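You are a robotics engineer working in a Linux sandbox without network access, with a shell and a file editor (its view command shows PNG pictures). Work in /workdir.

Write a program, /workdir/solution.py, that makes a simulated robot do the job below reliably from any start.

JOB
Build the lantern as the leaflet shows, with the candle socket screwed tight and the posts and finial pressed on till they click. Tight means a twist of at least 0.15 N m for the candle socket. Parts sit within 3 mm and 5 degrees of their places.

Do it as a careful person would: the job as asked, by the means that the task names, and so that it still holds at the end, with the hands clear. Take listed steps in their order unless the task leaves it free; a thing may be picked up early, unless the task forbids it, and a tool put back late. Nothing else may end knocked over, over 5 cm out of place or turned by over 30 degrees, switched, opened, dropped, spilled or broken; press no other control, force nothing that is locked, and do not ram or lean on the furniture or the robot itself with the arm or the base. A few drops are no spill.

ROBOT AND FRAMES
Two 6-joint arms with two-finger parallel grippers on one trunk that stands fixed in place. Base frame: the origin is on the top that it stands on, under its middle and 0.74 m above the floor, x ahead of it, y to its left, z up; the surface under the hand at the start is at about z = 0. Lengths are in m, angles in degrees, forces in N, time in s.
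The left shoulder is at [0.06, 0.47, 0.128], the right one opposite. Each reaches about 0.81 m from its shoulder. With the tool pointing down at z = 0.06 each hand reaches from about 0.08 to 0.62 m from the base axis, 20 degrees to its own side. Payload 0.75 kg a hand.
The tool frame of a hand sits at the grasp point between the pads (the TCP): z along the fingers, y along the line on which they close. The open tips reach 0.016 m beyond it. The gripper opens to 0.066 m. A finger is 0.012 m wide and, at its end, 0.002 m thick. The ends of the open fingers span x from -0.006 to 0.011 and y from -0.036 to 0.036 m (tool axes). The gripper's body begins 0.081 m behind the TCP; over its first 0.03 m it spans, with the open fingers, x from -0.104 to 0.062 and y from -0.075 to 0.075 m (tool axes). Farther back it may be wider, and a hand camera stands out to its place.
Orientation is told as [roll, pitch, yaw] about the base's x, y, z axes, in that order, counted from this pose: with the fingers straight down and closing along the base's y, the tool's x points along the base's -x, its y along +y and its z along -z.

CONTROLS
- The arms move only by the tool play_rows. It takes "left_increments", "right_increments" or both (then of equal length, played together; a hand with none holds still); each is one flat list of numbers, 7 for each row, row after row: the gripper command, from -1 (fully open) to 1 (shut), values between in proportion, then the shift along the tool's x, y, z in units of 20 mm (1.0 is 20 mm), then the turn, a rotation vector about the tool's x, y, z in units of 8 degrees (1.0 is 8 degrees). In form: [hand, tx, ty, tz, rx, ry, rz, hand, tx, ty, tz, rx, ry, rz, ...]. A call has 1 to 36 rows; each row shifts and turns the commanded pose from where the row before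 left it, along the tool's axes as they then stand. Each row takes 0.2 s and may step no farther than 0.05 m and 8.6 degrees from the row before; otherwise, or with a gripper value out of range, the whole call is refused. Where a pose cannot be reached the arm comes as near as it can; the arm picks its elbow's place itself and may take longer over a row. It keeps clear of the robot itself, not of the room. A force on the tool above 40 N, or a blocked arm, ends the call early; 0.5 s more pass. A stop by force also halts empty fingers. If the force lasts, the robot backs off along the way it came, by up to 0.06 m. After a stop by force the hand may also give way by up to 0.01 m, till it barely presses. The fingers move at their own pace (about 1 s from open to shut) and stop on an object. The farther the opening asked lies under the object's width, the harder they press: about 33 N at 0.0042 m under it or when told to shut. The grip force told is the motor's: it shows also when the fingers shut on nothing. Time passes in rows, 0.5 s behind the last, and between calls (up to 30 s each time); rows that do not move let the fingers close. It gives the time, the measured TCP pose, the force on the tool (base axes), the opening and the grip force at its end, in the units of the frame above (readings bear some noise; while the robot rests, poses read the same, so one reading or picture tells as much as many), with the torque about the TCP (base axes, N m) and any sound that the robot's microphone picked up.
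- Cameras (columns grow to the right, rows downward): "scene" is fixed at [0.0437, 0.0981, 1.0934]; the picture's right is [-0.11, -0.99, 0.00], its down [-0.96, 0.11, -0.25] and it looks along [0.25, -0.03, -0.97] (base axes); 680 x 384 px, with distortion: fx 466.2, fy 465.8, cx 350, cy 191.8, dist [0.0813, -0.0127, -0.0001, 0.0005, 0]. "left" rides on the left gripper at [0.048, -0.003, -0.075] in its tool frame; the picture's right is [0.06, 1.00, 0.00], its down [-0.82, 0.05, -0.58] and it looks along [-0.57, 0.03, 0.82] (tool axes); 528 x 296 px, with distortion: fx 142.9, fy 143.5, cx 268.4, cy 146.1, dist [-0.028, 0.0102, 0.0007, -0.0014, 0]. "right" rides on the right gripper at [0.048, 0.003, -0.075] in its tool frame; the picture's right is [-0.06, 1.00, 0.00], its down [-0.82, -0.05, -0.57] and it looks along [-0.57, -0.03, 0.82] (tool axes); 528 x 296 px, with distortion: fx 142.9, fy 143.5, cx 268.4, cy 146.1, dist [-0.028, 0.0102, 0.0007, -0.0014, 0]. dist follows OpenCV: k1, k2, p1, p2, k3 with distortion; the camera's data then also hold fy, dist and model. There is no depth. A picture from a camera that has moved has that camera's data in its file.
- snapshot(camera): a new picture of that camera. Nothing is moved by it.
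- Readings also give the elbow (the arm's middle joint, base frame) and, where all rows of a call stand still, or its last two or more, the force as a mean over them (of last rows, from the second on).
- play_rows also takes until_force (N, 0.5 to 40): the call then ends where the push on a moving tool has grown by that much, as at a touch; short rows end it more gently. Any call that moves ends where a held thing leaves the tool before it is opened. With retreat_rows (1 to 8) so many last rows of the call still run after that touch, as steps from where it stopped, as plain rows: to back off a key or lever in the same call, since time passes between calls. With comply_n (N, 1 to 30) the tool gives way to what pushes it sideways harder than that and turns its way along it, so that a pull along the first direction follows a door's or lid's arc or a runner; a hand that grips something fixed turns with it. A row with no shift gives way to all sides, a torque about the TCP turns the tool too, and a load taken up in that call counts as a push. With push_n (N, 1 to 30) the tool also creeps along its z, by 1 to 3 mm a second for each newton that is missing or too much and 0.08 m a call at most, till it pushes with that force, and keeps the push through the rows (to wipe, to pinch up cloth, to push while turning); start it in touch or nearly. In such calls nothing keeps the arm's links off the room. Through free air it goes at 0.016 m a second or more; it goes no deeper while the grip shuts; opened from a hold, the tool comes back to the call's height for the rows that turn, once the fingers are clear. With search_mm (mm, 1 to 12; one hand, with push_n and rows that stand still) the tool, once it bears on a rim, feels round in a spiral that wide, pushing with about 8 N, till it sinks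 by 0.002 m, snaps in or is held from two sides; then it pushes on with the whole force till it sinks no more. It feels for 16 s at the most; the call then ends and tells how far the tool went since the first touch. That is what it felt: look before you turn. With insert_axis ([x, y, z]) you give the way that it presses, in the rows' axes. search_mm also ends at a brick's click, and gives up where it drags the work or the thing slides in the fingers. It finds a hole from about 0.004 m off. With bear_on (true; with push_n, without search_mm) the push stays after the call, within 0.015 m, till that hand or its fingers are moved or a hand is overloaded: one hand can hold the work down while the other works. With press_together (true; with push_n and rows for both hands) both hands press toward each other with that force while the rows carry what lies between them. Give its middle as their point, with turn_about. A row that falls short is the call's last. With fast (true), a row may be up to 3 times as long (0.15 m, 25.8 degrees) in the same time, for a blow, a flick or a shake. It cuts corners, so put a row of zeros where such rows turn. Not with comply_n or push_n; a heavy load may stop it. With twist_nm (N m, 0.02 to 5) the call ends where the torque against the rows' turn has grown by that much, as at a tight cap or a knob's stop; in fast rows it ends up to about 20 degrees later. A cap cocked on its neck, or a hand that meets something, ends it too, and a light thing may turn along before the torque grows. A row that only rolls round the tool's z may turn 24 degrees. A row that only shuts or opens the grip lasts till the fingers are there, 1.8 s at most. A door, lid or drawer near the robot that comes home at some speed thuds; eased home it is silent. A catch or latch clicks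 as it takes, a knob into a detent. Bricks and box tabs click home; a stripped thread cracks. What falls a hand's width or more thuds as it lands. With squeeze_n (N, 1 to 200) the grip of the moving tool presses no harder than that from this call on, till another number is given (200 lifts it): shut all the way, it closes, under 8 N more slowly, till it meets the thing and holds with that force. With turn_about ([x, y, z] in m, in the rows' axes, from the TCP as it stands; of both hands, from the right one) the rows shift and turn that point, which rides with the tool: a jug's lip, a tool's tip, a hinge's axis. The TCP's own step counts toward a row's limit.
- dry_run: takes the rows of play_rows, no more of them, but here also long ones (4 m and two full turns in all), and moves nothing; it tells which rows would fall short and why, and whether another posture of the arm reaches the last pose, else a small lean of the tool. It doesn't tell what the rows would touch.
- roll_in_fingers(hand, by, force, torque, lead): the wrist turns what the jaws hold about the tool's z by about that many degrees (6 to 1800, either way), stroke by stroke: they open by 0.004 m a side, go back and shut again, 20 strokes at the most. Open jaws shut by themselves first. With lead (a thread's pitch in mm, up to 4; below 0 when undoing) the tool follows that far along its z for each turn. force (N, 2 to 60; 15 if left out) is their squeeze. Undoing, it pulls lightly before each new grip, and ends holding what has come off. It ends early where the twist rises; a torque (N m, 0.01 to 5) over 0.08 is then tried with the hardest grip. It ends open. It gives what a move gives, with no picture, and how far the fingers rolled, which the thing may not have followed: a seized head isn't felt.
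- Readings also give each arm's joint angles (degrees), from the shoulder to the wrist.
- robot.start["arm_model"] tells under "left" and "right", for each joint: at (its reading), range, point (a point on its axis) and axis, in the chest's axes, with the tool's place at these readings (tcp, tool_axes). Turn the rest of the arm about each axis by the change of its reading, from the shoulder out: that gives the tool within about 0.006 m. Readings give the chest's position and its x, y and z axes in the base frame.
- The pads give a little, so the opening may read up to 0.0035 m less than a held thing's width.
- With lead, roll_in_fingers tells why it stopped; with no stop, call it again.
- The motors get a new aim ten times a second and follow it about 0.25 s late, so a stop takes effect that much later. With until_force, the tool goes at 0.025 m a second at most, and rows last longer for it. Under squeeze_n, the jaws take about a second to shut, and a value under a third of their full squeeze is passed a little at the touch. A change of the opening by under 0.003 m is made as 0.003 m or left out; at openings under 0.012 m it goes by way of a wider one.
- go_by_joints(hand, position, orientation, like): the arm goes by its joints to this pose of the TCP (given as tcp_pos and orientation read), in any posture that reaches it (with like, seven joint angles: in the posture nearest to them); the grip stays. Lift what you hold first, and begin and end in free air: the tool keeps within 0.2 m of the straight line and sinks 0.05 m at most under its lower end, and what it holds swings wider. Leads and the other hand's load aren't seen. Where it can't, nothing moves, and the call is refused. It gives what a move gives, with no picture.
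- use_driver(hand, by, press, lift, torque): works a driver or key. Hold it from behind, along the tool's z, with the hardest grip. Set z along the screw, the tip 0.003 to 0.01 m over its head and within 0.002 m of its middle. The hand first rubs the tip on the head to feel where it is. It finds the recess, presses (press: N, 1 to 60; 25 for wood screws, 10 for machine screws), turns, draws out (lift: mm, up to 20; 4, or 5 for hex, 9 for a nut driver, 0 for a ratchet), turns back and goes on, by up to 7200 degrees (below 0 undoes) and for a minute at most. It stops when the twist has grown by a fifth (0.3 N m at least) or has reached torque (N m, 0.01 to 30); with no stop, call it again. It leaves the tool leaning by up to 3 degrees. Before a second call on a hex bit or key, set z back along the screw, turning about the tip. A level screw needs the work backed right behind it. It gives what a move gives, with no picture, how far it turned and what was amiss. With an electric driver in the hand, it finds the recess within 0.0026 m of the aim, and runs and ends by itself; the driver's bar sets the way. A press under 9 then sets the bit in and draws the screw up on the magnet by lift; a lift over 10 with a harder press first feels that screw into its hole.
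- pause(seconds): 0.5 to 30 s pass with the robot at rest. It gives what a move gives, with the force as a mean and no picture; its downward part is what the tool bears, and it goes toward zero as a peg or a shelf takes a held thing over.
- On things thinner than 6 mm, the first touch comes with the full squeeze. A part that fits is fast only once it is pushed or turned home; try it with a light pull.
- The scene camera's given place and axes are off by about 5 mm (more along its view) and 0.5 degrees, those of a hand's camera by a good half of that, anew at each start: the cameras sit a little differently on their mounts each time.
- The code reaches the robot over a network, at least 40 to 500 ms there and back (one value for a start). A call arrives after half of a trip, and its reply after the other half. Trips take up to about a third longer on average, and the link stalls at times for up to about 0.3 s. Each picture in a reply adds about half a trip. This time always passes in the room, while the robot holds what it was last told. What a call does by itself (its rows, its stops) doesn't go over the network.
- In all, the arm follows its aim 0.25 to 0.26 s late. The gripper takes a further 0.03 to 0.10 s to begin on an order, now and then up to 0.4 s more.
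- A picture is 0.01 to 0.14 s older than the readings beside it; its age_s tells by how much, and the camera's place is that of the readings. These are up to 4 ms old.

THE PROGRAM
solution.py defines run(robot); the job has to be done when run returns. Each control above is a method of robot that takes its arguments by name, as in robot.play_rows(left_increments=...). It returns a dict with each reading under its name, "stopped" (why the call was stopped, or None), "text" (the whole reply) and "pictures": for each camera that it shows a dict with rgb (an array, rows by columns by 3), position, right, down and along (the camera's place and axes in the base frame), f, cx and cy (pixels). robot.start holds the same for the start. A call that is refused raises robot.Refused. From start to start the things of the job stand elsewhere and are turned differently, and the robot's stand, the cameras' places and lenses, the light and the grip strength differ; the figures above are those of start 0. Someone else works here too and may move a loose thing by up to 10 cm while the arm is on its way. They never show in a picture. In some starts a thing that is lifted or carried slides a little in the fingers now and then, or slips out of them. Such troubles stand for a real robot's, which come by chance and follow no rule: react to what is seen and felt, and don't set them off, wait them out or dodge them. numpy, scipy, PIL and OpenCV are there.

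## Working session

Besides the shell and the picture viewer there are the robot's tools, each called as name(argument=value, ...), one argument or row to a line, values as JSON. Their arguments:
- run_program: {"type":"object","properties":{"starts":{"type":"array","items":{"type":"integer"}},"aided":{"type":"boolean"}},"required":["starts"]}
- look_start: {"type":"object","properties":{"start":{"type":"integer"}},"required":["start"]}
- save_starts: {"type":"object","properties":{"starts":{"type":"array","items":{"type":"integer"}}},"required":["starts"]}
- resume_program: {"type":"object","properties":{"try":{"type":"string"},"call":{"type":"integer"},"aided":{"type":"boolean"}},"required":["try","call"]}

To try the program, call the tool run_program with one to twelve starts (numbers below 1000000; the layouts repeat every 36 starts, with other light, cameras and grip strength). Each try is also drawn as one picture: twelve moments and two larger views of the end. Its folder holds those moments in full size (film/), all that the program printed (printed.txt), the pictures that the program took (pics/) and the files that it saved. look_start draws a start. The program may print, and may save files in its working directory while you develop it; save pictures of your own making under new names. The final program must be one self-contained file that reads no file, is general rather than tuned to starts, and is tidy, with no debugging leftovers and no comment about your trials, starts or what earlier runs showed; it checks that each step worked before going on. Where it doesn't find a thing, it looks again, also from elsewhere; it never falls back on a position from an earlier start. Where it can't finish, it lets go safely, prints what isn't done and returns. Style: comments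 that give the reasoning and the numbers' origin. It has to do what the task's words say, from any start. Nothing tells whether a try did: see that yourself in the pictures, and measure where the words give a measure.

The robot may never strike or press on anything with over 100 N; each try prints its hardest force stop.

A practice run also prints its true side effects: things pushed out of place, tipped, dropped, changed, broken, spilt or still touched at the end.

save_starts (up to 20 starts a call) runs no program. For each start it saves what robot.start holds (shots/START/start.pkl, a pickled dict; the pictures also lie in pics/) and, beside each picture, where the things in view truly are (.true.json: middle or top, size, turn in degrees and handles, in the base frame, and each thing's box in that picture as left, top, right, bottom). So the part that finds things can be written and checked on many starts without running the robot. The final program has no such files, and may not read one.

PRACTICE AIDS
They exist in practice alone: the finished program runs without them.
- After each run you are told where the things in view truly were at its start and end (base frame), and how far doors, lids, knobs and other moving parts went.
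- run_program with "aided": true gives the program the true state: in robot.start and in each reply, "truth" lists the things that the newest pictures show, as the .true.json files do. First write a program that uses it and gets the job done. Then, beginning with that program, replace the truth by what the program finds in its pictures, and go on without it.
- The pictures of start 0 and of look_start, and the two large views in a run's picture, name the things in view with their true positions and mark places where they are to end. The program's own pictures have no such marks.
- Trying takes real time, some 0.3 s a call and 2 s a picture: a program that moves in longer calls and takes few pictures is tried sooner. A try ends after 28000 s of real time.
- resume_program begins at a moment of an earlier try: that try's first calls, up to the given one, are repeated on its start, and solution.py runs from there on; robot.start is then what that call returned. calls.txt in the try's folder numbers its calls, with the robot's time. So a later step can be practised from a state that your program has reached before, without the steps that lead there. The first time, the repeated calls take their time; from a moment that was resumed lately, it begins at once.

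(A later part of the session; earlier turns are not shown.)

```bash
cd /workdir && cat src/40_motion.py
```

```text
# ---------------------------------------------------------------------------------- keeping clear

OPEN = 66 * MM


@functools.lru_cache(None)
def finger_balls(width):
    """Balls (x, y, z, radius) that fill the two tapering fingers, in the tool frame."""
    balls = []
    for z in (15, 10, 3, -6, -18, -32, -48, -62):
        radius = np.interp(z, (-55, -35, -15, 5, 16), (25, 23, 15.5, 7, 2)) / 2
        near, far = np.interp(z, (-62, -40, 16), (26, 20, 8.3)), np.interp(z, (-55, 16), (-28, -1.5))
        for x, side in itertools.product(np.linspace(far + 0.7 * radius, near - 0.7 * radius, 3), (1, -1)):
            balls.append((x, side * (width / MM / 2 + radius), z, radius))
    return np.array(balls) * MM


# Rail, motor housing, camera and wrist, as the other hand's camera shows them, and 3 mm more.
HAND_BALLS = np.array([(x, y, -84, 16) for x in (-18, 10) for y in range(-63, 64, 18)]
                      + [(x, y, z, 19) for x in (-45, -72, -101) for y in (-11, 11) for z in (-105, -122)]
                      + [(52, 0, -81, 15), (38, 0, -104, 15)] + [(0, 0, z, 46) for z in (-130, -165, -200)]) * MM
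FOREARM_BALLS = np.array([(0, 0, z, 36 if 90 < z < 200 else 52) for z in range(0, 281, 40)]) * MM
UPPER_ARM_BALLS = np.array([(0, 0, z, 52) for z in range(130, 311, 45)]) * MM


def load_balls(shape, frame):
    """Points all over a held shape, as balls without a radius."""
    points = []
    for middle, half in shape.bulk:
        size = half if len(half) == 3 else half[[0, 0, 1]]
        grid = np.array(list(itertools.product(*(np.linspace(-1, 1, 2 + int(h / 0.012)) for h in size))))
        if len(half) == 2:
            grid[:, :2] = unit(grid[:, :2])
        points.append(middle + size * grid[np.abs(grid).max(axis=1) > 0.7])
    return np.pad(carry(frame, np.vstack(points)), ((0, 0), (0, 1)))


def arm_balls(width, load=None, settled=False):
    """Balls that fill the upper arm, the forearm and the hand with its load, and what their gaps count. Once
    a hand is settled by eye, the fingers' place is known much better than the rest, and theirs count threefold."""
    hand = [(HAND_BALLS, 1), (finger_balls(round(width, 3)), 3 if settled else 1)]
    if load is not None:
        hand.append((load_balls(load.shape, load.local), 1))
    return [np.vstack([np.c_[balls, np.full(len(balls), gain)] for balls, gain in link])
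            for link in ([(UPPER_ARM_BALLS, 1)], [(FOREARM_BALLS, 1)], hand)]


def gaps_to(things, points, far):
    """How far each point is from the bulk of some (shape, pose) pairs, as long as that is not far."""
    gaps, squares = np.full(len(points), far), np.square(points).sum(axis=1)
    for shape, frame in things:
        for middle, half in shape.bulk:
            middle = carry(frame, middle)
            near = np.flatnonzero(squares - 2 * points @ middle + middle @ middle < (np.linalg.norm(half) + far) ** 2)
            local = np.abs((points[near] - middle) @ frame[:3, :3])
            beyond = (local if len(half) == 3 else np.c_[np.hypot(local[:, 0], local[:, 1]), local[:, 2]]) - half
            distance = np.linalg.norm(np.maximum(beyond, 0), axis=1) + np.minimum(beyond.max(axis=1), 0)
            gaps[near] = np.minimum(gaps[near], distance)
    return gaps


class Room:
    """Tells how far one arm stays from the table and from a list of (shape, pose) pairs."""

    def __init__(self, world, hand, things, balls, table=True):
        self.world, self.hand, self.things, self.balls, self.table = world, hand, things, balls, table
        self.radius, self.gain = np.vstack(balls)[:, 3:].T

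    def clearance(self, joints):
        """The least gap for each row of joints; gaps over 5 cm are not told apart."""
        joints = np.atleast_2d(joints)
        if len(joints) >= 400:
            return np.concatenate([self.clearance(some) for some in np.array_split(joints, len(joints) // 200)])
        points = np.concatenate([balls[:, :3] @ frame[:, :3, :3].transpose(0, 2, 1) + frame[:, None, :3, 3]
                                 for balls, frame in zip(self.balls, self.world.links(self.hand, joints))], axis=1)
        gaps = gaps_to(self.things, points.reshape(-1, 3), 0.11).reshape(points.shape[:2])
        if self.table:
            gaps = np.minimum(gaps, points[..., 2])
        return np.minimum(((gaps - self.radius) * self.gain).min(axis=1), 0.05)

    def route(self, start, goal):
        """Joint waypoints from start to goal: straight if that is free, else up and over."""
        def lifted(joints, height):
            return np.clip(solve(self.hand, raised(forward(self.hand, joints), height)), JOINT_LOW, JOINT_HIGH)

        def trials():
            yield [start, goal]
            for up, down in sorted(itertools.product((0, 0.03, 0.07, 0.12, 0.18), repeat=2), key=sum)[1:]:
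                yield [start, lifted(start, up), lifted(goal, down), goal]
            random = self.world.random
            for count in range(400):
                ends = lifted(start, random.uniform(0, 0.12)), lifted(goal, random.uniform(0, 0.12))
                ways = np.linspace(*ends, 3 + count % 2)[1:-1]
                ways = ways + random.normal(size=ways.shape) * (18, 14, 14, 25, 20, 25) * DEG * (0.5 + count / 300)
                yield [start, ends[0], *np.clip(ways - (0, 10 * DEG, 0, 0, 0, 0), JOINT_LOW, JOINT_HIGH), ends[1], goal]

        # In mid-air the arm cuts corners and trails by a centimetre or two; near the ends it may
        # be as close to things as the ends themselves are.
        ends = self.clearance(np.array([start, goal]))
        if ends[1] < -4 * MM:
            raise NoWay(f"there is no room for the {self.hand} arm")
        best, shortfall = None, np.inf
        for count, trial in enumerate(trials()):
            path = np.vstack([start, *between(trial, 2.5 * DEG)])
            gone = np.cumsum(np.append(0, np.linalg.norm(np.diff(path, axis=0), axis=1))) * 0.3
            wanted = np.minimum(0.03, np.minimum(ends[0] + 0.25 * gone, ends[1] + 0.25 * (gone[-1] - gone)))
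            gaps = self.clearance(path)
            short = (wanted - gaps).max() + (gaps < np.minimum(ends.min() - MM, 4 * MM)).any()
            short += joint_room(path).min() < min(*joint_room(path[[0, -1]]), 0) - 2 * DEG
            if short < shortfall:
                best, shortfall = trial, short
            if shortfall < (2 + count / 25) * MM:
                return best
        raise NoWay(f"the {self.hand} arm has no free way")


def between(waypoints, step):
    """Rows of joints, no more than a step apart, that lead from the first waypoint through the rest."""
    return [row for a, b in zip(waypoints, waypoints[1:]) if np.abs(b - a).max() > 1e-6
            for row in np.linspace(a, b, 1 + int(np.ceil(np.abs(b - a).max() / step)))[1:]]


# ---------------------------------------------------------------------------------- moving

# In N m per radian, from the force that the readings tell for a command beyond a stop.
STIFFNESS = np.array([66, 160, 212, 100, 100, 30])


def lag(joints):
    """How far friction keeps each joint behind its command: half the dead band of its reading in a
    move to and fro. The shoulder's grows with the load as the arm stretches out."""
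    return np.array([0.33 * DEG, 0.52 * DEG + 0.0068 * joints[1], 0.42 * DEG, 0.05 * DEG, 0.05 * DEG, 0.25 * DEG])


def sides(change):
    """The side to which each joint's command leads for a move: none where it hardly has to turn."""
    return np.clip(change / (0.12 * DEG), -1, 1)


def resting_poses(world, hand):
    """Poses close to the shoulder; first come those that hide least of the work from the scene camera."""
    eye = world.camera("scene")[0][:3, 3]
    spots = np.array(list(itertools.product(np.arange(0.03, 0.54, 0.03), np.arange(-0.45, 0.63, 0.03), [0.0])))
    poses = []
    for outward, (radius, height, lean) in itertools.product((0, 20, 45, 70, 95), ((0.2, 0.3, 0), (0.3, 0.42, 40))):
        towards = -SENSE[hand] * outward * DEG
        poses.append(pose(SHOULDER[hand] * (1, 1, 0) + turn(2, towards) @ (radius, 0, height),
                          tool_axes(towards, lean * DEG)))
    return np.array(sorted(poses, key=lambda tool: hidden(world.arm(hand, solve(hand, tool)), eye, spots)))


class Arms:
    """Drives the arms to true poses, through their readings' errors and their joints' friction."""

    def __init__(self, robot, world):
        self.robot, self.world = robot, world
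        self.reply = robot.start
        self.opening = dict.fromkeys(HANDS, OPEN)
        self.clicked = False                # whether a click was heard since this was last cleared
        self.aim = dict(world.joints)       # the commanded joints, as far as they are known
        self.rests = {hand: resting_poses(world, hand) for hand in HANDS}

    def call(self, control, **arguments):
        try:
            reply = dict(getattr(self.robot, control)(**arguments))
        except self.robot.Refused as refusal:
            raise Trouble(f"{control} was refused: {refusal}") from None
        self.clicked |= "snap" in str(reply.get("heard"))
        return reply

    def move(self, hand, rows, **options):
        """Plays rows of a shift and a turn in the tool's axes, with the fingers at their opening."""
        rows = np.c_[np.full(len(rows), 1 - 2 * self.opening[hand] / OPEN), np.divide(rows, [0.02] * 3 + [8 * DEG] * 3)]
        self.reply = self.call("play_rows", **{hand + "_increments": rows.ravel().tolist()}, **options)
        # A row that is out of reach also ends the call, but is told under a name of its own.
        self.reply["stopped"] = next((name for name in self.reply if "out of reach" in name), self.reply["stopped"])
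        for side in HANDS:
            self.world.read_joints(side, solve(side, read_pose(self.reply, side)))
            self.world.width[side] = self.reply[side + "_width"]
        return self.reply["stopped"]

    def play(self, hand, aims, **options):
        """Plays one row for each row of joints, or more where the step is too long for one."""
        rows, last = [], forward(hand, self.aim[hand])
        for tool in forward(hand, np.array(aims)):
            step = inverse(last) @ tool
            shift, twist = step[:3, 3], spin_of(step[:3, :3])
            count = int(max(np.linalg.norm(shift) / 0.048, np.linalg.norm(twist) / (8.4 * DEG))) + 1
            rows += [np.append(shift @ spin(twist * k / count), twist) / count for k in range(count)]
            last = tool
        for first in range(0, len(rows), 36):
            if self.move(hand, rows[first:first + 36], **options):
                break
        stopped, joints = self.reply["stopped"] or "", self.world.joints[hand]
        if "on the row's line" in stopped:
            way = np.array([self.aim[hand], *between([self.aim[hand], *aims], 0.05 * DEG)])
            joints = way[np.linalg.norm((forward(hand, way) - forward(hand, joints))[:, :3, 3], axis=1).argmin()]
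        elif "out of reach" in stopped:
            self.world.barred[hand].append(aims[-1])
        self.aim[hand] = joints if stopped else aims[-1]
        return self.reply

    def room(self, hand):
        world, load = self.world, self.world.load(hand)
        return Room(world, hand, world.scene([OTHER[hand]], [load]),
                    arm_balls(max(world.width[hand], self.opening[hand]), load))

    def free(self, reply):
        if reply["stopped"]:
            raise Trouble(f"a move was cut short: {reply['stopped']}")

    def arrive(self, hand, route, tool, trust):
        """Plays a route and ends it from half a degree beyond the friction's reach, with every joint
        turning as it will when the tool sinks. The lag is then known, and with it the command;
        trust is how much this one reading counts in that, as each move has some noise of its own."""
        goal = route[-1]
        change = self.world.joints_for(hand, raised(tool, -0.01)) - goal
        way, behind = np.where(change > -0.02 * DEG, 1, -1), lag(goal)
        rest = goal + sides(change) * behind
        rows = between(route[:-1] + [goal - way * (behind + 0.5 * DEG)], 6 * DEG)
        self.free(self.play(hand, rows + rows[-1:] + [goal + way * behind] * 2 + [rest]))
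        self.aim[hand] = rest + trust * (self.world.joints[hand] - goal)

    def travel(self, hand, tool, *next_poses):
        """Goes to a pose round whatever is in the way, ready to sink from there; into a tight place it
        goes straight down. The other arm withdraws if it hinders that or the poses that come next."""
        world, other = self.world, OTHER[hand]
        goals = world.joints_for(hand, np.array([tool, *next_poses]))
        if joint_room(goals[0]) < -3 * DEG:
            raise NoWay(f"the {hand} arm does not reach")
        balls = self.room(hand).balls
        if Room(world, hand, world.arm(other, world.joints[other]), balls, table=False).clearance(goals).min() < 5 * MM:
            self.park(other)
        if self.room(hand).clearance(goals[0])[0] < -4 * MM:
            raise NoWay(f"there is no room for the {hand} arm")
        over = raised(tool, self.headroom(hand, tool))
        try:
            route = self.room(hand).route(world.joints[hand], world.joints_for(hand, over))
        except NoWay:
            self.park(other)
            route = self.room(hand).route(world.joints[hand], world.joints_for(hand, over))
        self.arrive(hand, route, over, 1.0)
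        if over[2, 3] > tool[2, 3]:
            self.settle(hand, over, 3 * MM)
            self.free(self.slide(hand, tool))

    def visit(self, hand, tool):
        """Goes roughly to a pose, which is enough for a look. If something stops it, it is not tried again."""
        goal = self.world.joints_for(hand, tool)
        if np.abs(goal - self.world.joints[hand]).max() > 3 * DEG:
            rows = between(self.room(hand).route(self.world.joints[hand], goal), 6 * DEG)
            if self.play(hand, rows + rows[-1:])["stopped"]:
                self.world.barred[hand].append(goal)
                self.free(self.reply)

    def park(self, hand):
        joints = self.world.joints_for(hand, self.rests[hand])
        free = (self.room(hand).clearance(joints) > 0.03) & ~self.world.bars(hand, joints)
        self.visit(hand, self.rests[hand][free.argmax() if free.any() else self.room(hand).clearance(joints).argmax()])

    def settle(self, hand, tool, near, point=(0, 0, 0)):
        """Moves to a pose close by, again and again until a point of the tool is near enough to its aim."""
        for count in range(5):
            now = self.world.pose(hand)
            error = np.linalg.norm((carry(now, point) - carry(tool, point)) * (1, 1, 0.5))
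            if error < near * (1 + count / 8) and miss(now, tool)[1] < DEG:
                return
            self.arrive(hand, [self.aim[hand], self.world.joints_for(hand, tool)], tool, 0.6)

    def line(self, hand, tool, step):
        """Rows straight to a pose, each joint's command leading by its lag."""
        start = self.world.pose(hand)
        twist = np.append(tool[:3, 3] - start[:3, 3], spin_of(tool[:3, :3] @ start[:3, :3].T))
        length = np.linalg.norm(twist[:3])
        count = int(length / step) + 1
        path = self.world.joints_for(hand, np.array([nudged(start, twist * k / count) for k in range(count + 1)]))
        return [joints + sides((joints - before) * count * min(0.01 / max(length, 1e-4), 1)) * lag(joints)
                for before, joints in zip(path, path[1:])]

    def slide(self, hand, tool, step=8 * MM, **options):
        rows = self.line(hand, tool, step)
        return self.play(hand, rows + rows[-1:], **options)

    def sink(self, hand, tool, step):
        """Slides gently down to a pose and tells how far short of it the tool stays. Friction alone can
        trip the stop on force or hold the tool back, so it only counts as blocked if a further push of
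        some 7 N takes it no farther."""
        def short():
            return self.world.pose(hand)[2, 3] - tool[2, 3]

        push = np.clip(7 * np.sum(jacobian(hand, self.world.joints[hand])[2] ** 2 / STIFFNESS), 6 * MM, 12 * MM)
        while short() > 3 * MM:
            stopped, before = self.slide(hand, tool, step, until_force=10)["stopped"], short()
            if "out of reach" in (stopped or ""):
                self.free(self.reply)
            if before > 3 * MM:
                self.slide(hand, raised(tool, max(before - push, 0) if stopped else -min(before, 6 * MM)), step)
            if not stopped or before - short() < 3 * MM:
                break
        left = short()
        if left > 3 * MM:
            self.press(hand, np.zeros(3), 0)        # a push would go on growing as the joints creep
        return left

    def headroom(self, hand, tool, least=0.0):
        """How far straight over a pose, and at least so far if the arm reaches, the hand and its load
        are 2 cm clear of everything, or as clear as they get."""
        heights = np.union1d(np.arange(0, least + 0.15, 0.01), [least])
        joints = self.world.joints_for(hand, raised([tool] * len(heights), heights))
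        reached = np.logical_and.accumulate((joint_room(joints) > -4 * DEG) | (heights == 0))
        merit = 10 * np.minimum(heights, least) + np.minimum(self.room(hand).clearance(joints), 0.02)
        return heights[merit[reached].argmax()]

    def rise(self, hand, least=0.0):
        """Rises straight, by some height and out of any tight place."""
        height = self.headroom(hand, self.world.pose(hand), least)
        if height > 0:
            self.free(self.slide(hand, raised(self.world.pose(hand), height), 12 * MM))

    def roll(self, hand, angle, step, **options):
        """Turns the tool about its own z, which takes the last joint alone."""
        count = int(abs(angle) / step) + 1
        stopped = self.move(hand, [(0, 0, 0, 0, 0, angle / count)] * count, **options)
        self.aim[hand] = self.world.joints[hand] if stopped else self.aim[hand] + (0, 0, 0, 0, 0, SENSE[hand] * angle)
        return self.reply

    def press(self, hand, point, force):
        """Presses a point straight down. A soft joint pushes by as much as its command lies beyond
        it, so each is sent as far ahead as its share of the force asks; 0 takes the push off."""
        joints = self.world.joints[hand]
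        ahead = -force * (lever(point - self.world.pose(hand)[:3, 3]) @ jacobian(hand, joints))[2] / STIFFNESS
        aim = joints + ahead + sides(ahead) * lag(joints)
        return self.play(hand, [*np.linspace(self.aim[hand], aim, 5)[1:], aim, aim])

    def grip(self, hand, opening, **options):
        self.opening[hand] = opening
        return self.play(hand, [self.aim[hand]] * 3, **options)
```

```bash
cd /workdir && cat src/50_plan.py
```

```text
# ---------------------------------------------------------------------------------- choosing grips

Plan = collections.namedtuple("Plan", "cost hand grip goal")
# grips: (cost, tool pose on the part); width: of the part between the pads; opening: of the fingers
# round it; squeeze in N; lift: what frees it from where it stands; stroke: its way into its place;
# others: handlings that only serve to get it out of a tight spot.
Handling = collections.namedtuple("Handling", "grips width opening squeeze lift stroke others")
ALL_ROUND = np.arange(24) * 15 * DEG
SQUARE = np.arange(4) * 90 * DEG
STANDOFF = 50 * MM      # how far over a grip the free travel ends: the fingers then clear every part
HOVER = 25 * MM         # and how far over the start of a stroke


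def pinches(point, depth, headings, leans, cost=0.0, middle=2.5):
    """Grips with the fingertips so many mm past a point. The fingers' middle lies 2.5 mm along the tool's x."""
    tcp = pose(np.array([-middle, 0, depth - 16]) * MM)
    return [(cost, pose(np.array(point) * MM, tool_axes(towards, lean * DEG)) @ tcp)
            for towards in headings for lean in leans]


def pane_grips():
    """On the top border, best in its middle, where the pane hangs straight."""
    return sum((pinches((along, 0, 119), 11, SQUARE[::2], range(-40, 71, 10), abs(along) / 40)
                for along in (0, 14, -14, 26, -26)), [])


def frame_grips():
    """Across a bar, as deep as the table allows."""
    grips = []
    for side, along, lean in itertools.product(SQUARE, (0, 18, -18), range(-35, 56, 10)):
        low = 2.2 + 5 * np.cos(lean * DEG) + 5 * abs(np.sin(lean * DEG))
        grips += [(cost, pose(axes=turn(2, side)) @ grip)
                  for cost, grip in pinches((along, 56, low), 5, SQUARE[::2], [lean], abs(along) / 30)]
    return grips


def handling(grips, width, lift, stroke, spare=7, squeeze=200, others=()):
    """From sizes in mm. The spare room on each side of the part covers the error of a settled hand
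    twice over; a squeeze of 200 N leaves the grip unlimited."""
    return Handling(grips, width * MM, min((width + 2 * spare) * MM, OPEN), squeeze, lift * MM, stroke * MM, others)


def by_the_ends(length):
    """For a lying part: this turns the hand by a right angle against a grip on its sides."""
    grips = [(1.0, pose(np.array([0, 0, length / 2]) * MM, turn(0, 90 * DEG)) @ grip)
             for _, grip in pinches((0, 0, 0), 6, SQUARE[::2], range(-60, 61, 10))]
    return handling([(cost, pose(axes=turn(2, side)) @ grip) for cost, grip in grips for side in SQUARE[1::2]],
                    width=length, lift=25, stroke=0, squeeze=15)


def when_fallen(heights, headings):
    """For a thin part that lies on the table, where the fingertips can only pass its axis by 5 mm."""
    leans = [side * lean for lean in range(40, 111, 10) for side in (1, -1)]
    return [grip for count, height in enumerate(heights)
            for grip in pinches((0, 0, height), 5, headings, leans, 2.5 + count / 2)]


# Grips that lean by 45 degrees or so on a lying part lean as much the other way once it stands.
# Thin tin and wax get a light squeeze. The dish is held at the very tips: farther in, it creeps up.
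DISH = handling(pinches((0, 0, 11), 6, ALL_ROUND, (0, 12, -12, 24)), width=53.5, lift=25, stroke=17, squeeze=6)
SOCKET = handling(pinches((0, 0, 29), 8, ALL_ROUND, range(-135, 136, 9)),
                  width=28.5, lift=30, stroke=12, others=[by_the_ends(38.5)])
# Screwing turns the hand round its own axis, which has to be the socket's.
SCREWING = handling(pinches((0, 0, 30), 9, ALL_ROUND, [0], middle=0), width=28.5, lift=0, stroke=0)
CANDLE = handling(pinches((0, 0, 44), 11, ALL_ROUND, range(-90, 91, 10)) + when_fallen([44], ALL_ROUND),
                  width=20, lift=25, stroke=20, spare=8, squeeze=15)
POST = handling(pinches((0, 0, 114), 14, SQUARE, range(-90, 91, 10)) + when_fallen([116, 95, 70, 45], SQUARE),
                width=23, lift=30, stroke=15, spare=6)
PANE = handling(pane_grips(), width=4, lift=40, stroke=131)
FRAME = handling(frame_grips(), width=32, lift=25, stroke=12)
ROOF = handling(pinches((0, 0, 60), 8, ALL_ROUND, range(-30, 61, 10)), width=32, lift=25, stroke=13)
FINIAL = handling(pinches((0, 0, 19.4), 8, ALL_ROUND, range(-90, 91, 6)),
                  width=28, lift=30, stroke=12, others=[by_the_ends(34)])


def turned(frame, headings, cost=0.0):
    """Places that differ by a turn about the upright."""
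    return [(cost, pose(frame[:3, 3], turn(2, towards) @ frame[:3, :3])) for towards in headings]


def strain(room, tools, heights, passing=()):
    """A cost for each tool pose, also raised by some heights: 0 where the joints and the gaps are
    roomy, growing as either gets tight, infinite where it cannot be done. Some more heights may be
    passed on the way in, and count only for their gaps."""
    _, first, back = np.unique(tools.reshape(-1, 16).round(4) + 0.0, axis=0, return_index=True, return_inverse=True)
    distinct = tools.reshape(-1, 4, 4)[first]
    joints = np.array([room.world.joints_for(room.hand, raised(distinct, height)) for height in heights])
    spare = joint_room(joints).min(axis=0)
    # The fingers must close about level, and the wrist must not have to swing over on the way up.
    spare[(np.abs(distinct[:, 2, 1]) > 0.4) | (np.abs(joints[-1] - joints[0]).max(axis=1) > 70 * DEG)] = -1
    spare[room.world.bars(room.hand, joints).any(axis=0)] = -1
    gap = np.where(spare > -2 * DEG, 0.05, -1.0)
    for rows in [*joints, *(room.world.joints_for(room.hand, raised(distinct, height)) for height in passing)]:
        some = np.flatnonzero(gap > -2 * MM)
        if len(some):
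            gap[some] = np.minimum(gap[some], room.clearance(rows[some]))
    cost = (np.maximum(1 - spare / (10 * DEG), 0) * 1.5 + np.maximum(-spare / DEG, 0) * 2
            + np.maximum(1 - gap / (15 * MM), 0) + np.maximum(1 - gap / (5 * MM), 0) * 4 + np.maximum(-gap / MM, 0) * 3
            + np.square(joints[0][:, [3, 5]] / (170 * DEG)).sum(axis=1) * 0.4)
    # A stretched arm is sluggish and turns each move's noise into a wide swing of elbow and wrist.
    cost += np.maximum((75 * DEG - joints[:, :, 2].min(axis=0)) / (25 * DEG), 0) ** 2
    return np.where(gap > -2 * MM, cost, np.inf)[back.ravel()].reshape(tools.shape[:-2])


def slant(tools):
    """Upright fingers see and press best. Leaning ones do better with the camera under them, and
    they lean sideways only where nothing else will do."""
    lean = np.arccos(np.clip(-tools[..., 2, 2], -1, 1)) / (40 * DEG)
    return lean**2 * np.where(tools[..., 2, 0] > 0, 0.75, 0.5) + 8 * np.abs(tools[..., 2, 1])


def taking(world, hand, how, frames):
    """The cost of each grip on a part at each of some poses."""
    costs, grips = (np.array(column) for column in zip(*how.grips))
    tools = np.array(frames)[:, None] @ grips
    room = Room(world, hand, world.scene(()), arm_balls(how.opening, settled=True))
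    return costs + slant(tools) + strain(room, tools, STANDOFF * np.array([0, 0.2, 0.5, 1]), [1.6 * STANDOFF])


def placing(world, hand, part, how, grips, goals):
    """The cost of each (cost, pose) goal with each grip."""
    costs, frames = (np.array(column) for column in zip(*goals))
    tools = frames[:, None] @ grips
    room = Room(world, hand, world.scene((), [part]), arm_balls(how.opening, settled=True))
    return costs[:, None] + slant(tools) + strain(room, tools, (0, how.stroke, max(how.stroke + HOVER, STANDOFF)))


def choose(world, part, how, goals, starts=None):
    """The hand, the grip and the goal's number that take a part to one of its goals with the least
    strain: one plan for each pose that it might start from, or for the one that it has."""
    starts = [world.pose(part)] if starts is None else starts
    plans = [Plan(np.inf, None, None, None)] * len(starts)
    for hand in HANDS:
        first = taking(world, hand, how, starts)
        usable = np.flatnonzero(np.isfinite(first).any(axis=0))
        if len(usable):
            grips = np.array([how.grips[index][1] for index in usable])
            second = placing(world, hand, part, how, grips, goals)
            for start, costs in enumerate(first[:, usable] + second.min(axis=0)):
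                best = costs.argmin()
                if costs[best] < plans[start].cost:
                    plans[start] = Plan(costs[best], hand, grips[best], second[:, best].argmin())
    return plans


def free_spots(world, part, count=8):
    """Spots of bare table, spread out, on which a part can be set down for a change of grip."""
    spots = grid(np.array([(0.1, -0.3), (0.46, 0.42)]), 0.02)
    gaps = gaps_to(world.scene((), [part]), spots + 0.01 * UP, 0.2)
    merit = np.minimum(gaps - part.shape.radius, 0.06) - 0.1 * np.linalg.norm(spots - (0.27, 0.05, 0), axis=1)
    merit[gaps < part.shape.radius + 0.015] = -np.inf
    chosen = []
    while len(chosen) < count and np.isfinite(merit.max()):
        chosen.append(spots[merit.argmax()])
        merit[np.linalg.norm(spots - chosen[-1], axis=1) < 0.07] = -np.inf
    return chosen


def viewpoints(world, hand, point, ranges, rises):
    """Tool poses all round a point whose camera has it just past the fingertips, with their headings."""
    tools, headings = [], []
    for towards, distance, rise in itertools.product(ALL_ROUND, ranges, rises):
        axes = tool_axes(towards, (68 - rise) * DEG)
        sight = turn(2, towards) @ turn(1, rise * DEG)[:, 0]
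        tools.append(pose(point - distance * sight - axes @ world.seat[hand][:3, 3], axes))
        headings.append(towards)
    return np.array(tools), np.array(headings)


def lookout(world, hand, marks, busy=(), across=None, ranges=(0.2, 0.25, 0.3), rises=(12, 25, 40)):
    """A pose from which a hand sees some points well, clear of the other arm where it is and at
    some poses to come; if a heading is given, it looks across that. Returns a cost and the pose."""
    other = OTHER[hand]
    worker = [world.arm(other, world.joints_for(other, tool)) for tool in busy]
    room = Room(world, hand, world.scene([other] if busy else []) + sum(worker, []), arm_balls(OPEN))
    middle = marks.mean(axis=0)
    tools, headings = viewpoints(world, hand, middle, ranges, rises)
    joints = world.joints_for(hand, tools)
    cost = strain(room, tools, [0]) + np.linalg.norm(tools[:, :3, 3] - middle, axis=1) * 6
    cost += np.minimum(np.abs(joints - world.joints[hand]).sum(axis=1) / (120 * DEG), 0.6)
    if across is not None:
        cost += np.cos(headings - across) ** 2 * 1.5
    screens = world.scene([other] if busy else [])
    best = np.inf, None
    for index in np.argsort(cost)[:40]:
        if cost[index] >= best[0]:
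            break
        eye = (tools[index] @ world.seat[hand])[:3, 3]
        cramped = max(1 - room.clearance(joints[index])[0] / 0.03, 0)
        total = cost[index] + 4 * (hidden(screens, eye, marks, 0.03) + cramped)
        if total < best[0]:
            best = total, tools[index]
    return best


# Where each part belongs, in the frame of what carries it.
DISH_PLACE = pose((0, 0, BASE_TOP))
SOCKET_START = pose((0, 0, BASE_TOP + 5 * MM))      # on the start of the thread
SOCKET_PLACE = pose((0, 0, BASE_TOP + 2 * MM))      # three turns of 1 mm farther down, on the dish
CANDLE_PLACE = pose((0, 0, 19 * MM))
POST_PLACES = [pose((POST_OFFSET * x, POST_OFFSET * y, BASE_TOP)) for x, y in CORNERS]
PANE_PLACES = [pose(axes=turn(2, side)) @ pose((POST_OFFSET, 0, BASE_TOP), turn(2, 90 * DEG)) for side in SQUARE]
FRAME_PLACE = pose((0, 0, BASE_TOP + 130 * MM))
ROOF_PLACE = pose((0, 0, 2.7 * MM))        # its lip is 10 mm high, the frame 12.8 mm
FINIAL_PLACE = pose((0, 0, 67.5 * MM))
# The leaflet's order of the panes, and their order round the lantern, anticlockwise from above.
PANES = ("green", "blue", "red", "yellow")
PANES_ROUND = ("red", "yellow", "blue", "green")
```

```bash
cd /workdir && cat src/60_find.py
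```

```text
# ---------------------------------------------------------------------------------- finding things

TABLE = np.array([(-0.06, -0.58), (0.60, 0.72)])    # corners of the top, as far as the arms work on it
BACK = np.array([(0.38, -0.12), (0.60, 0.28)])      # the part of it, along the wall, where the leaflet can stand
FURNITURE = 4       # mm by which the shapes of the leaflet and the shelves may be wrong
ASKEW = doubt(6, 4, 6, 1.5)     # a slender thing that has fallen may lean on others
MOVED = 0.12        # how far from its place a thing is looked for first: it may be moved by 10 cm


def area_round(point, reach):
    return np.clip(point[:2] + reach * np.array([[-1], [1]]), *TABLE)


class Search:
    """Looks for a body, with all that rides on it, in one picture: on the table, or if the base is
    given, on that."""

    def __init__(self, world, picture, body, base=None):
        self.world, self.picture, self.body, self.base = world, picture, body, base
        self.family = world.family(body)
        self.level = BASE_TOP if base else 0
        self.ground = [(Shape().box("mahogany", 900, -1, 0), pose(BASE_TOP * UP))] if base else []
        # Pixels that show other known things, or lie on the picture's border, are covered.
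        camera = world.camera(picture.camera)[0]
        columns, rows = np.meshgrid(*(np.arange(1, size, 3) for size in picture.size))
        rays = picture.rays(np.c_[columns.ravel(), rows.ravel()]) @ camera[:3, :3].T
        self.others = world.scene(without=[base] + [member for member, _ in self.family] + world.lost())
        mask = np.isfinite(first_hits(self.others, camera[:3, 3], rays)[0]).reshape(rows.shape)
        mask[[0, -1]], mask[:, [0, -1]] = True, True
        mask = cv2.resize(mask.astype(np.uint8), tuple(picture.size), interpolation=cv2.INTER_NEAREST)
        self.covered = cv2.dilate(mask, np.ones((5, 5), np.uint8))
        # Most of the rest of the top is bare, which gives the table's colour in this light.
        tint, top = picture.tints(0.8), picture.pixels(carry(inverse(camera), grid(TABLE, 0.01)))[None]
        bare = sample(tint, top)[sample(self.covered, top, cv2.INTER_NEAREST) == 0]
        self.tint = tint - np.median(bare if len(bare) else tint.reshape(-1, 3), axis=0).astype(np.float32)

    def judge(self, frame, shifts):
        """The best few (likeness, pose) among a pose's shifts. A few edges weed out most of them."""
        camera = self.world.camera(self.picture.camera)[0]
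        parts = [(member.shape, local) for member, local in self.family]
        edges = Edges(self.picture, camera, parts, frame, self.ground, margin=-120)
        if self.base:       # the grain of its dark wood would pass for any edge of unknown sign
            edges.keep(np.any(edges.between == MATERIALS.index("mahogany"), axis=1))
            edges.signed = ~edges.crease
        if np.sum(~edges.crease) < 10:
            return []
        edges.keep(self.world.random.permutation(len(edges)))
        for count, kept in ((16, 80), (120, 3)):
            some = copy.copy(edges)
            some.keep(slice(count))
            pixels = self.picture.pixels(some.seen + (shifts @ camera[:3, :3])[:, None])
            score = some.likeness(self.tint, self.covered, pixels, 1.6)
            best = np.argsort(-score)[:kept]
            shifts, score = shifts[best], score[best]
        return [(value, pose(shift) @ frame) for value, shift in zip(score, shifts)]

    def merit(self, share):
        """How well the body matches where it is, given the share of its edges that fit; 1 is perfect.
        More of a large or long thing is hidden, and little resembles it, so its match counts double."""
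        likeness = sum(score for score, _ in self.judge(self.body.local, np.zeros((1, 3))))
        return share * likeness * (2 if self.body.large or self.body.slender else 1)

    def borne(self, frame):
        """Whether the body could stay at a pose. On the base its middle has to lie inside the edge. It
        cannot be within something else, and if it is off the table it has to touch something."""
        marks = load_balls(self.body.shape, frame)[:, :3]
        middle = carry(frame, self.body.shape.corners).mean(axis=0, keepdims=True)
        if self.base and np.abs(carry(inverse(self.world.pose(self.base)), middle)[0, :2]).max() > 75 * MM:
            return False
        if self.body.slender and not self.body.flat:
            gaps, heights = gaps_to(self.others, marks, 0.02), marks[:, 2] - self.level
            if gaps[heights < heights.min() + 0.02].min() < -8 * MM or min(gaps.min(), heights.min()) > 8 * MM:
                return False
        return self.body.large or gaps_to(self.others, middle, 0.01)[0] > -5 * MM

    def scan(self, area, rest, period):
        """Slides the outline over an area of the table in all its turns; the best places come first.
        It is drawn anew for each tile, as it changes with the angle of view."""
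        eye, radius = self.world.camera(self.picture.camera)[0][:3, 3], self.body.shape.radius
        tile = min(0.22 if self.picture.camera == "scene" else 0.1, (area[1] - area[0]).max())
        found = []
        for centre in grid(area, tile):
            pixel = np.linalg.norm(centre - eye) / self.picture.focal[0]
            shifts = grid(np.array([[-1, -1], [1, 1]]) * tile / 2, max(min(1.8 * pixel, radius / 7), 1.5 * MM))
            # From one turn to the next, the rim moves by some 6 px.
            for towards in np.arange(0, period + 1e-6, np.clip(6 * pixel / radius, 7 * DEG, 30 * DEG)):
                found += self.judge(pose(centre + self.level * UP, turn(2, towards)) @ rest, shifts)
        return [frame for score, frame in sorted(found, key=lambda entry: -entry[0]) if score > 0.07]

    def candidates(self, area, rest, period, refuted):
        """The best few places that differ from each other and from refuted ones, and are not taken up."""
        def among(frame, others, distance, angle):
            return any(np.less(miss(frame, other), (distance, angle)).all() for other in others)

        chosen = []
        for frame in self.scan(area, rest, period):
            if (len(chosen) < 8 and not among(frame, chosen, 12 * MM, 20 * DEG)
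                    and not among(frame, refuted, 25 * MM, 50 * DEG) and self.borne(frame)):
                chosen.append(frame)
        return chosen

    def place(self, area, rests, merit, refuted=(), least=MATCH):
        """Fits the body at the best places in turn and leaves it at the best of them, if enough of its
        edges match there and the match has some merit. Returns that merit, or 0. The first
        way to rest is the likely one; unlike ones have more look-alikes than cases, and count half."""
        world, body = self.world, self.body
        before = best = world.save()
        sigma = ASKEW if body.slender else doubt(6, 0.05, np.clip(0.4 / body.shape.radius, 4, 15), 0.3)
        for frames in [self.candidates(area, *rest, refuted) for rest in rests]:
            for frame in frames:
                odds = 1 if body.slender or abs(frame[2, 2] - rests[0][0][2, 2]) < 0.6 else 0.5
                world.restore(before)
                world.spot(body, frame, sigma, self.picture.camera)
                share = world.observe(self.picture, body, whole=True, least=least) or 0
                value = odds * self.merit(share)
                if share >= least and value > merit and self.borne(body.local):
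                    best, merit = world.save(), value
        world.restore(best)
        return 0 if best is before else merit

    def furnish(self, turns):
        """Finds furniture, which is plain and partly out of view, by its colour: it stands where its face
        covers most pixels of that colour, and fewest lie just outside. Its edges then tell the rest."""
        world, body, (spots, on) = self.world, self.body, self.body.shape.spots
        own, table = (np.exp(-np.square((self.tint - MEANS[kind]) / SPREADS[kind]).sum(axis=2) / 6)
                      for kind in (body.shape.materials[0], 0))
        votes = ((2 * own / (own + table + 0.05) - 1) * (self.covered == 0)).astype(np.float32)
        camera, shifts, found = world.camera("scene")[0], grid(BACK, 0.008), []
        for _, frame in turned(np.eye(4), turns):
            points = carry(inverse(camera) @ frame @ body.rests[0][0], spots)
            pixels = self.picture.pixels(points + (shifts @ camera[:3, :3])[:, None])
            score = sample(votes, pixels) @ np.where(on, 1, -1)
            found.append((score.max() / on.sum(), pose(shifts[score.argmax()]) @ frame @ body.rests[0][0]))
        score, frame = max(found, key=lambda entry: entry[0])
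        if score < 0.05:
            raise Trouble(f"the {body.name} cannot be made out")
        world.spot(body, frame, doubt(5, 0.05, 2, 0.05) if len(turns) > 1 else doubt(12, 0.05, 0.1, 0.05), "scene")
        world.observe(self.picture, body, least=0.3)


class Eyes:
    """Takes the pictures, and moves idle hands to where they see what is wanted."""

    def __init__(self, world, arms, base, things):
        self.world, self.arms, self.base = world, arms, base
        self.things = things        # what stands on the table at first, large things before small
        self.confirmed = {}         # what a hand has seen from close by, with the merit of its best view
        self.upset = set()          # what may have fallen over
        self.fingers = world.add("fingers", None)
        for hand in HANDS:
            self.see_fingers(Picture(hand, arms.robot.start["pictures"][hand]))
        self.blank = world.save()

    def snapshot(self, camera):
        picture = Picture(camera, self.arms.call("snapshot", camera=camera)["pictures"][camera])
        if camera in HANDS:
            self.world.read_joints(camera, solve(camera, picture.given @ inverse(self.world.seat[camera])))
        return picture

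    def see_fingers(self, picture):
        world, hand = self.world, picture.camera
        self.fingers.shape = finger_shape(world.width[hand])
        world.put(self.fingers, np.eye(4), doubt(0.25, 0.15, 0.15), hand)
        world.observe(picture, self.fingers, arms=[OTHER[hand]])
        self.fingers.local = None

    def look(self, hands, *bodies, anew=None):
        """Takes pictures and learns from the bodies in them; tells how well each one matched. Any of
        them may have crept a little since it was last seen. A hand sees its own pane edge-on, to no use."""
        world, pictures, shares = self.world, [self.snapshot(hand) for hand in hands], {}
        for body in dict.fromkeys(bodies):
            if body is None or not body.known or body.fast:
                continue
            world.loosen(body, 0.3 * body.give)
            useful = [picture for picture in pictures if not (body.flat and body.parent == picture.camera)]
            shares[body] = world.track(useful, body)
            if miss(world.pose(body), world.camera(hands[0])[0])[0] > 0.36:
                continue
            if body.parent is None and not body.large:
                shares[body] = self.scrutinise(pictures[0], body, shares[body], body is anew)
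            elif seen(shares[body]):
                self.confirmed.setdefault(body, 0)
        return shares

    def scrutinise(self, picture, body, share, anew):
        """The few edges of a small thing may match by chance, so its colours have to agree as well. From
        afar its two ends are easily mixed up, so it may be searched for anew round its place; a new
        pose then has to beat the best view so far of the old one. Returns the share that matched."""
        def rate():
            base = self.base if self.marks(body)[:, 2].min() > BASE_TOP - 6 * MM else None
            return Search(self.world, picture, body, base).merit(share or 0)

        if body.slender and body.local[2, 2] > 0.5 and seen(share):
            if Search(self.world, picture, body).borne(body.local):
                return share        # it stands among others of its colour, so only its edges can tell
            share = 0
        merit = max(rate(), self.confirmed.get(body, 0)) if seen(share) else 0
        area = area_round(self.marks(body).mean(axis=0), 0.045)
        if anew and self.search(picture, body, area, self.rests_near(body), max(merit + 0.05, 0.2)):
            share = self.world.observe(picture, body)
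            merit = rate()
        if merit > 0.2:
            self.confirmed[body] = merit
        return share

    def search(self, picture, body, area, rests, merit, refuted=()):
        """Searches an area of the table and, for a small thing that has fallen, the top of the base too."""
        found = Search(self.world, picture, body).place(area, rests, merit, refuted)
        if body in self.upset and not body.large and self.base.known:
            top = np.clip(area_round(self.base.local[:3, 3], 0.085), *area)
            if np.ptp(top, axis=0).min() > 0.02:
                rests = [rest for rest in rests if carry(rest[0], body.shape.corners)[:, 2].min() < 5 * MM]
                on_base = Search(self.world, picture, body, self.base)
                return on_base.place(top, rests, max(found, merit, 0.2), refuted) or found
        return found

    def find_wick(self, candle):
        """The ends of a lying candle differ only by the wick, a pale speck that shows from the side:
        4 to 7 mm past that end, the middle line is brighter than the lines 3 mm to both sides of it."""
        world = self.world
        hand = self.peer(self.marks(candle), across=heading(candle.local[:3, 2]), rises=(50, 65, 80))
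        if not hand or not seen(self.look([hand], self.base, candle)[candle]):
            raise Missing(candle)
        picture, aside = self.snapshot(hand), unit(np.cross(UP, candle.local[:3, 2]))
        ends, ridges = [candle.local, candle.local @ pose(CANDLE_LENGTH * UP, turn(0, np.pi))], []
        for frame in ends:
            line = carry(frame, np.outer(CANDLE_LENGTH + np.arange(4, 8) * MM, UP))
            points = line + np.arange(-5, 6)[:, None, None] * MM * aside
            bright = sample(picture.rgb[..., 2], picture.pixels(carry(inverse(world.camera(hand)[0]), points)))
            ridges.append((bright[3:-3] - np.maximum(bright[:-6], bright[6:])).max(axis=0).mean())
        candle.local = ends[np.argmax(ridges)]
        self.confirmed[candle] = 1      # no search by edges may overrule this

    def standing(self, large=False):
        return [body for body in self.things if body.known and body.parent is None and (body.large or not large)]

    def peer(self, marks, hands=HANDS, across=None, rises=(35, 50, 65)):
        """Takes the free hand that does it best to look at some points; tells which, if either can."""
        world = self.world
        views = [(*lookout(world, hand, marks, across=across, rises=rises), hand)
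                 for hand in hands if not world.load(hand)]
        for _, tool, hand in sorted(views, key=lambda view: view[0]):
            if tool is not None:
                with contextlib.suppress(NoWay):
                    self.arms.park(OTHER[hand])
                    self.arms.opening[hand] = OPEN
                    self.arms.visit(hand, tool)
                    return hand
        return None

    def marks(self, body):
        return load_balls(body.shape, self.world.pose(body))[:, :3]

    def confirm(self, body, camera=None):
        """Has a hand check a thing's place from close by, each time across the last hand's view. One view
        leaves open how far off a fallen post or pane is, so that has to stay put in two."""
        world, twice, agreed = self.world, body.slender and body.parent is None, 0
        self.confirmed.pop(body, None)
        for view in range(4):
            across = heading(world.pose(camera)[:3, 1]) + np.pi / 2 if camera in HANDS else None
            if twice:
                sight = (0, 0) if across is None else np.abs([np.cos(across), np.sin(across)])
                world.loosen(body, ASKEW * (not agreed) + np.pad(sight, (0, 4)) * 15 * MM)
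            camera = self.peer(self.marks(body), across=across) if view < 2 or (twice and agreed) else None
            if camera:
                before = self.marks(body).mean(axis=0)
                shares = self.look([camera], *self.standing(large=True), body.root, body, *self.standing(), anew=body)
                stayed = np.linalg.norm(self.marks(body).mean(axis=0) - before) < 0.02
                agreed = (agreed * stayed + 1) * seen(shares.get(body))
            if agreed == 2 if twice else body in self.confirmed:
                return True
        return False

    def rests_near(self, body):
        """A large thing with its load looks different from each side; it is taken to have been
        turned by less than 45 degrees. A small one rests as it did, unless it may have fallen over."""
        rests = [*body.rests, *body.falls]
        if body.known and body.parent is None and body.large:
            return [(pose(axes=turn(2, -45 * DEG) @ body.local[:3, :3]), 90 * DEG)]
        if body.known:
            rests = sorted(rests, key=lambda rest: abs(rest[0][2, 2] - self.world.pose(body)[2, 2]))
        return rests if body in self.upset or body.parent else rests[:1]

    def views(self, near):
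        """Cameras with the areas to search in their pictures: from above first, then with the hands, from
        three sides round a point, and all over the table, beginning with what is near or hidden from above."""
        def remote(spot):
            cell = grid(area_round(spot, 0.1), 0.025)
            cell = cell[gaps_to(things, cell + 0.01 * UP, 0.02) > 0.015] + 0.02 * UP
            return np.linalg.norm(spot[:2] - near[:2]) - 0.015 * len(cell) * hidden(things, eye, cell)

        for area in (area_round(near, MOVED), TABLE):
            for hand in HANDS:
                self.arms.park(hand)
            yield "scene", area
        things, eye = self.world.scene(without=self.world.lost()), self.world.camera("scene")[0][:3, 3]
        spots = [(near * (1, 1, 0), across * DEG) for across in (0, 60, 120)]
        for spot, across in spots + [(spot, None) for spot in sorted(grid(TABLE, 0.19), key=remote)]:
            hand = self.peer(grid(area_round(spot, 0.06), 0.06), across=across, rises=(50, 65, 80))
            if hand:
                self.look([hand], *self.standing(large=True))
                yield hand, area_round(spot, 0.13)

    def lose(self, body, area):
        """Forgets where a thing is. Until it is found, the arms keep above all of an area."""
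        corners = np.vstack([carry(local, member.shape.corners) for member, local in self.world.family(body)])
        height = np.ptp(corners[:, 2])
        body.haze = Shape().fills((area[1] - area[0]) / 2 / MM, 0, height / MM, at=area.mean(axis=0) / MM)
        body.local = None

    def find(self, body):
        """Makes sure of a thing's place, or else searches for it until a hand confirms a new one. Nothing
        resembles a large thing, so for that a clear match is enough."""
        world, refuted, last = self.world, [], (body.parent, body.local)
        near, rests, area = np.append(TABLE.mean(axis=0), 0), self.rests_near(body), TABLE
        if body.known:
            world.loosen(body, 3 * body.give)
            near = world.pose(body)[:3, 3]
            area = area_round(near, MOVED + body.shape.radius)
            if self.confirm(body):
                return
        self.lose(body, area)
        try:
            for camera, region in self.views(near) if rests else ():
                merit = self.search(self.snapshot(camera), body, region, rests, 0.15, refuted)
                if merit:
                    if self.confirm(body, camera) or (body.large and merit > 0.6):
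                        return
                    refuted.append(body.local)
                    self.lose(body, area)
            raise Lost(body, "is nowhere to be seen")
        except Trouble:
            body.parent, body.local = last
            self.upset.add(body)
            raise

    def overlook(self, leaflet, shelves):
        """Searches one picture from above for everything."""
        world, picture = self.world, self.snapshot("scene")
        Search(world, picture, leaflet).furnish(np.arange(-16, 17, 4) * DEG)
        Search(world, picture, shelves).furnish([0])
        for body in self.things:
            Search(world, picture, body).place(TABLE, body.rests[:1], 0.15)

    def survey(self, leaflet, shelves):
        """Finds everything, and calibrates both arms on the base, whose square shows it best. A false
        match may have spoilt an earlier survey, so nothing of that is kept."""
        self.world.restore(self.blank)
        self.confirmed.clear()
        base = self.base
        for body in self.things:
            self.lose(body, TABLE)
        for hand in HANDS:
            self.arms.park(hand)
        self.overlook(leaflet, shelves)
        if not base.known:
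            self.find(base)
        for hand, (across, rise) in itertools.product(HANDS, ((0, 55), (90, 40), (45, 70))):
            if self.peer(self.marks(base), [hand], across * DEG, (rise, rise + 12)):
                if not seen(self.look([hand], *self.standing(large=True))[base]):
                    self.find(base)
        for body in self.things:
            if body not in self.confirmed:
                self.find(body)

    def check_table(self):
        """Looks from above whether one of the large things has been moved, as the arms might run into it."""
        world, picture = self.world, self.snapshot("scene")
        for body in self.standing(large=True):
            share = world.track([picture], body, whole=True)
            if share is not None and share < MATCH:
                area = area_round(body.local[:3, 3], MOVED)
                Search(world, picture, body).place(area, self.rests_near(body), 0.2, least=0.65)
```

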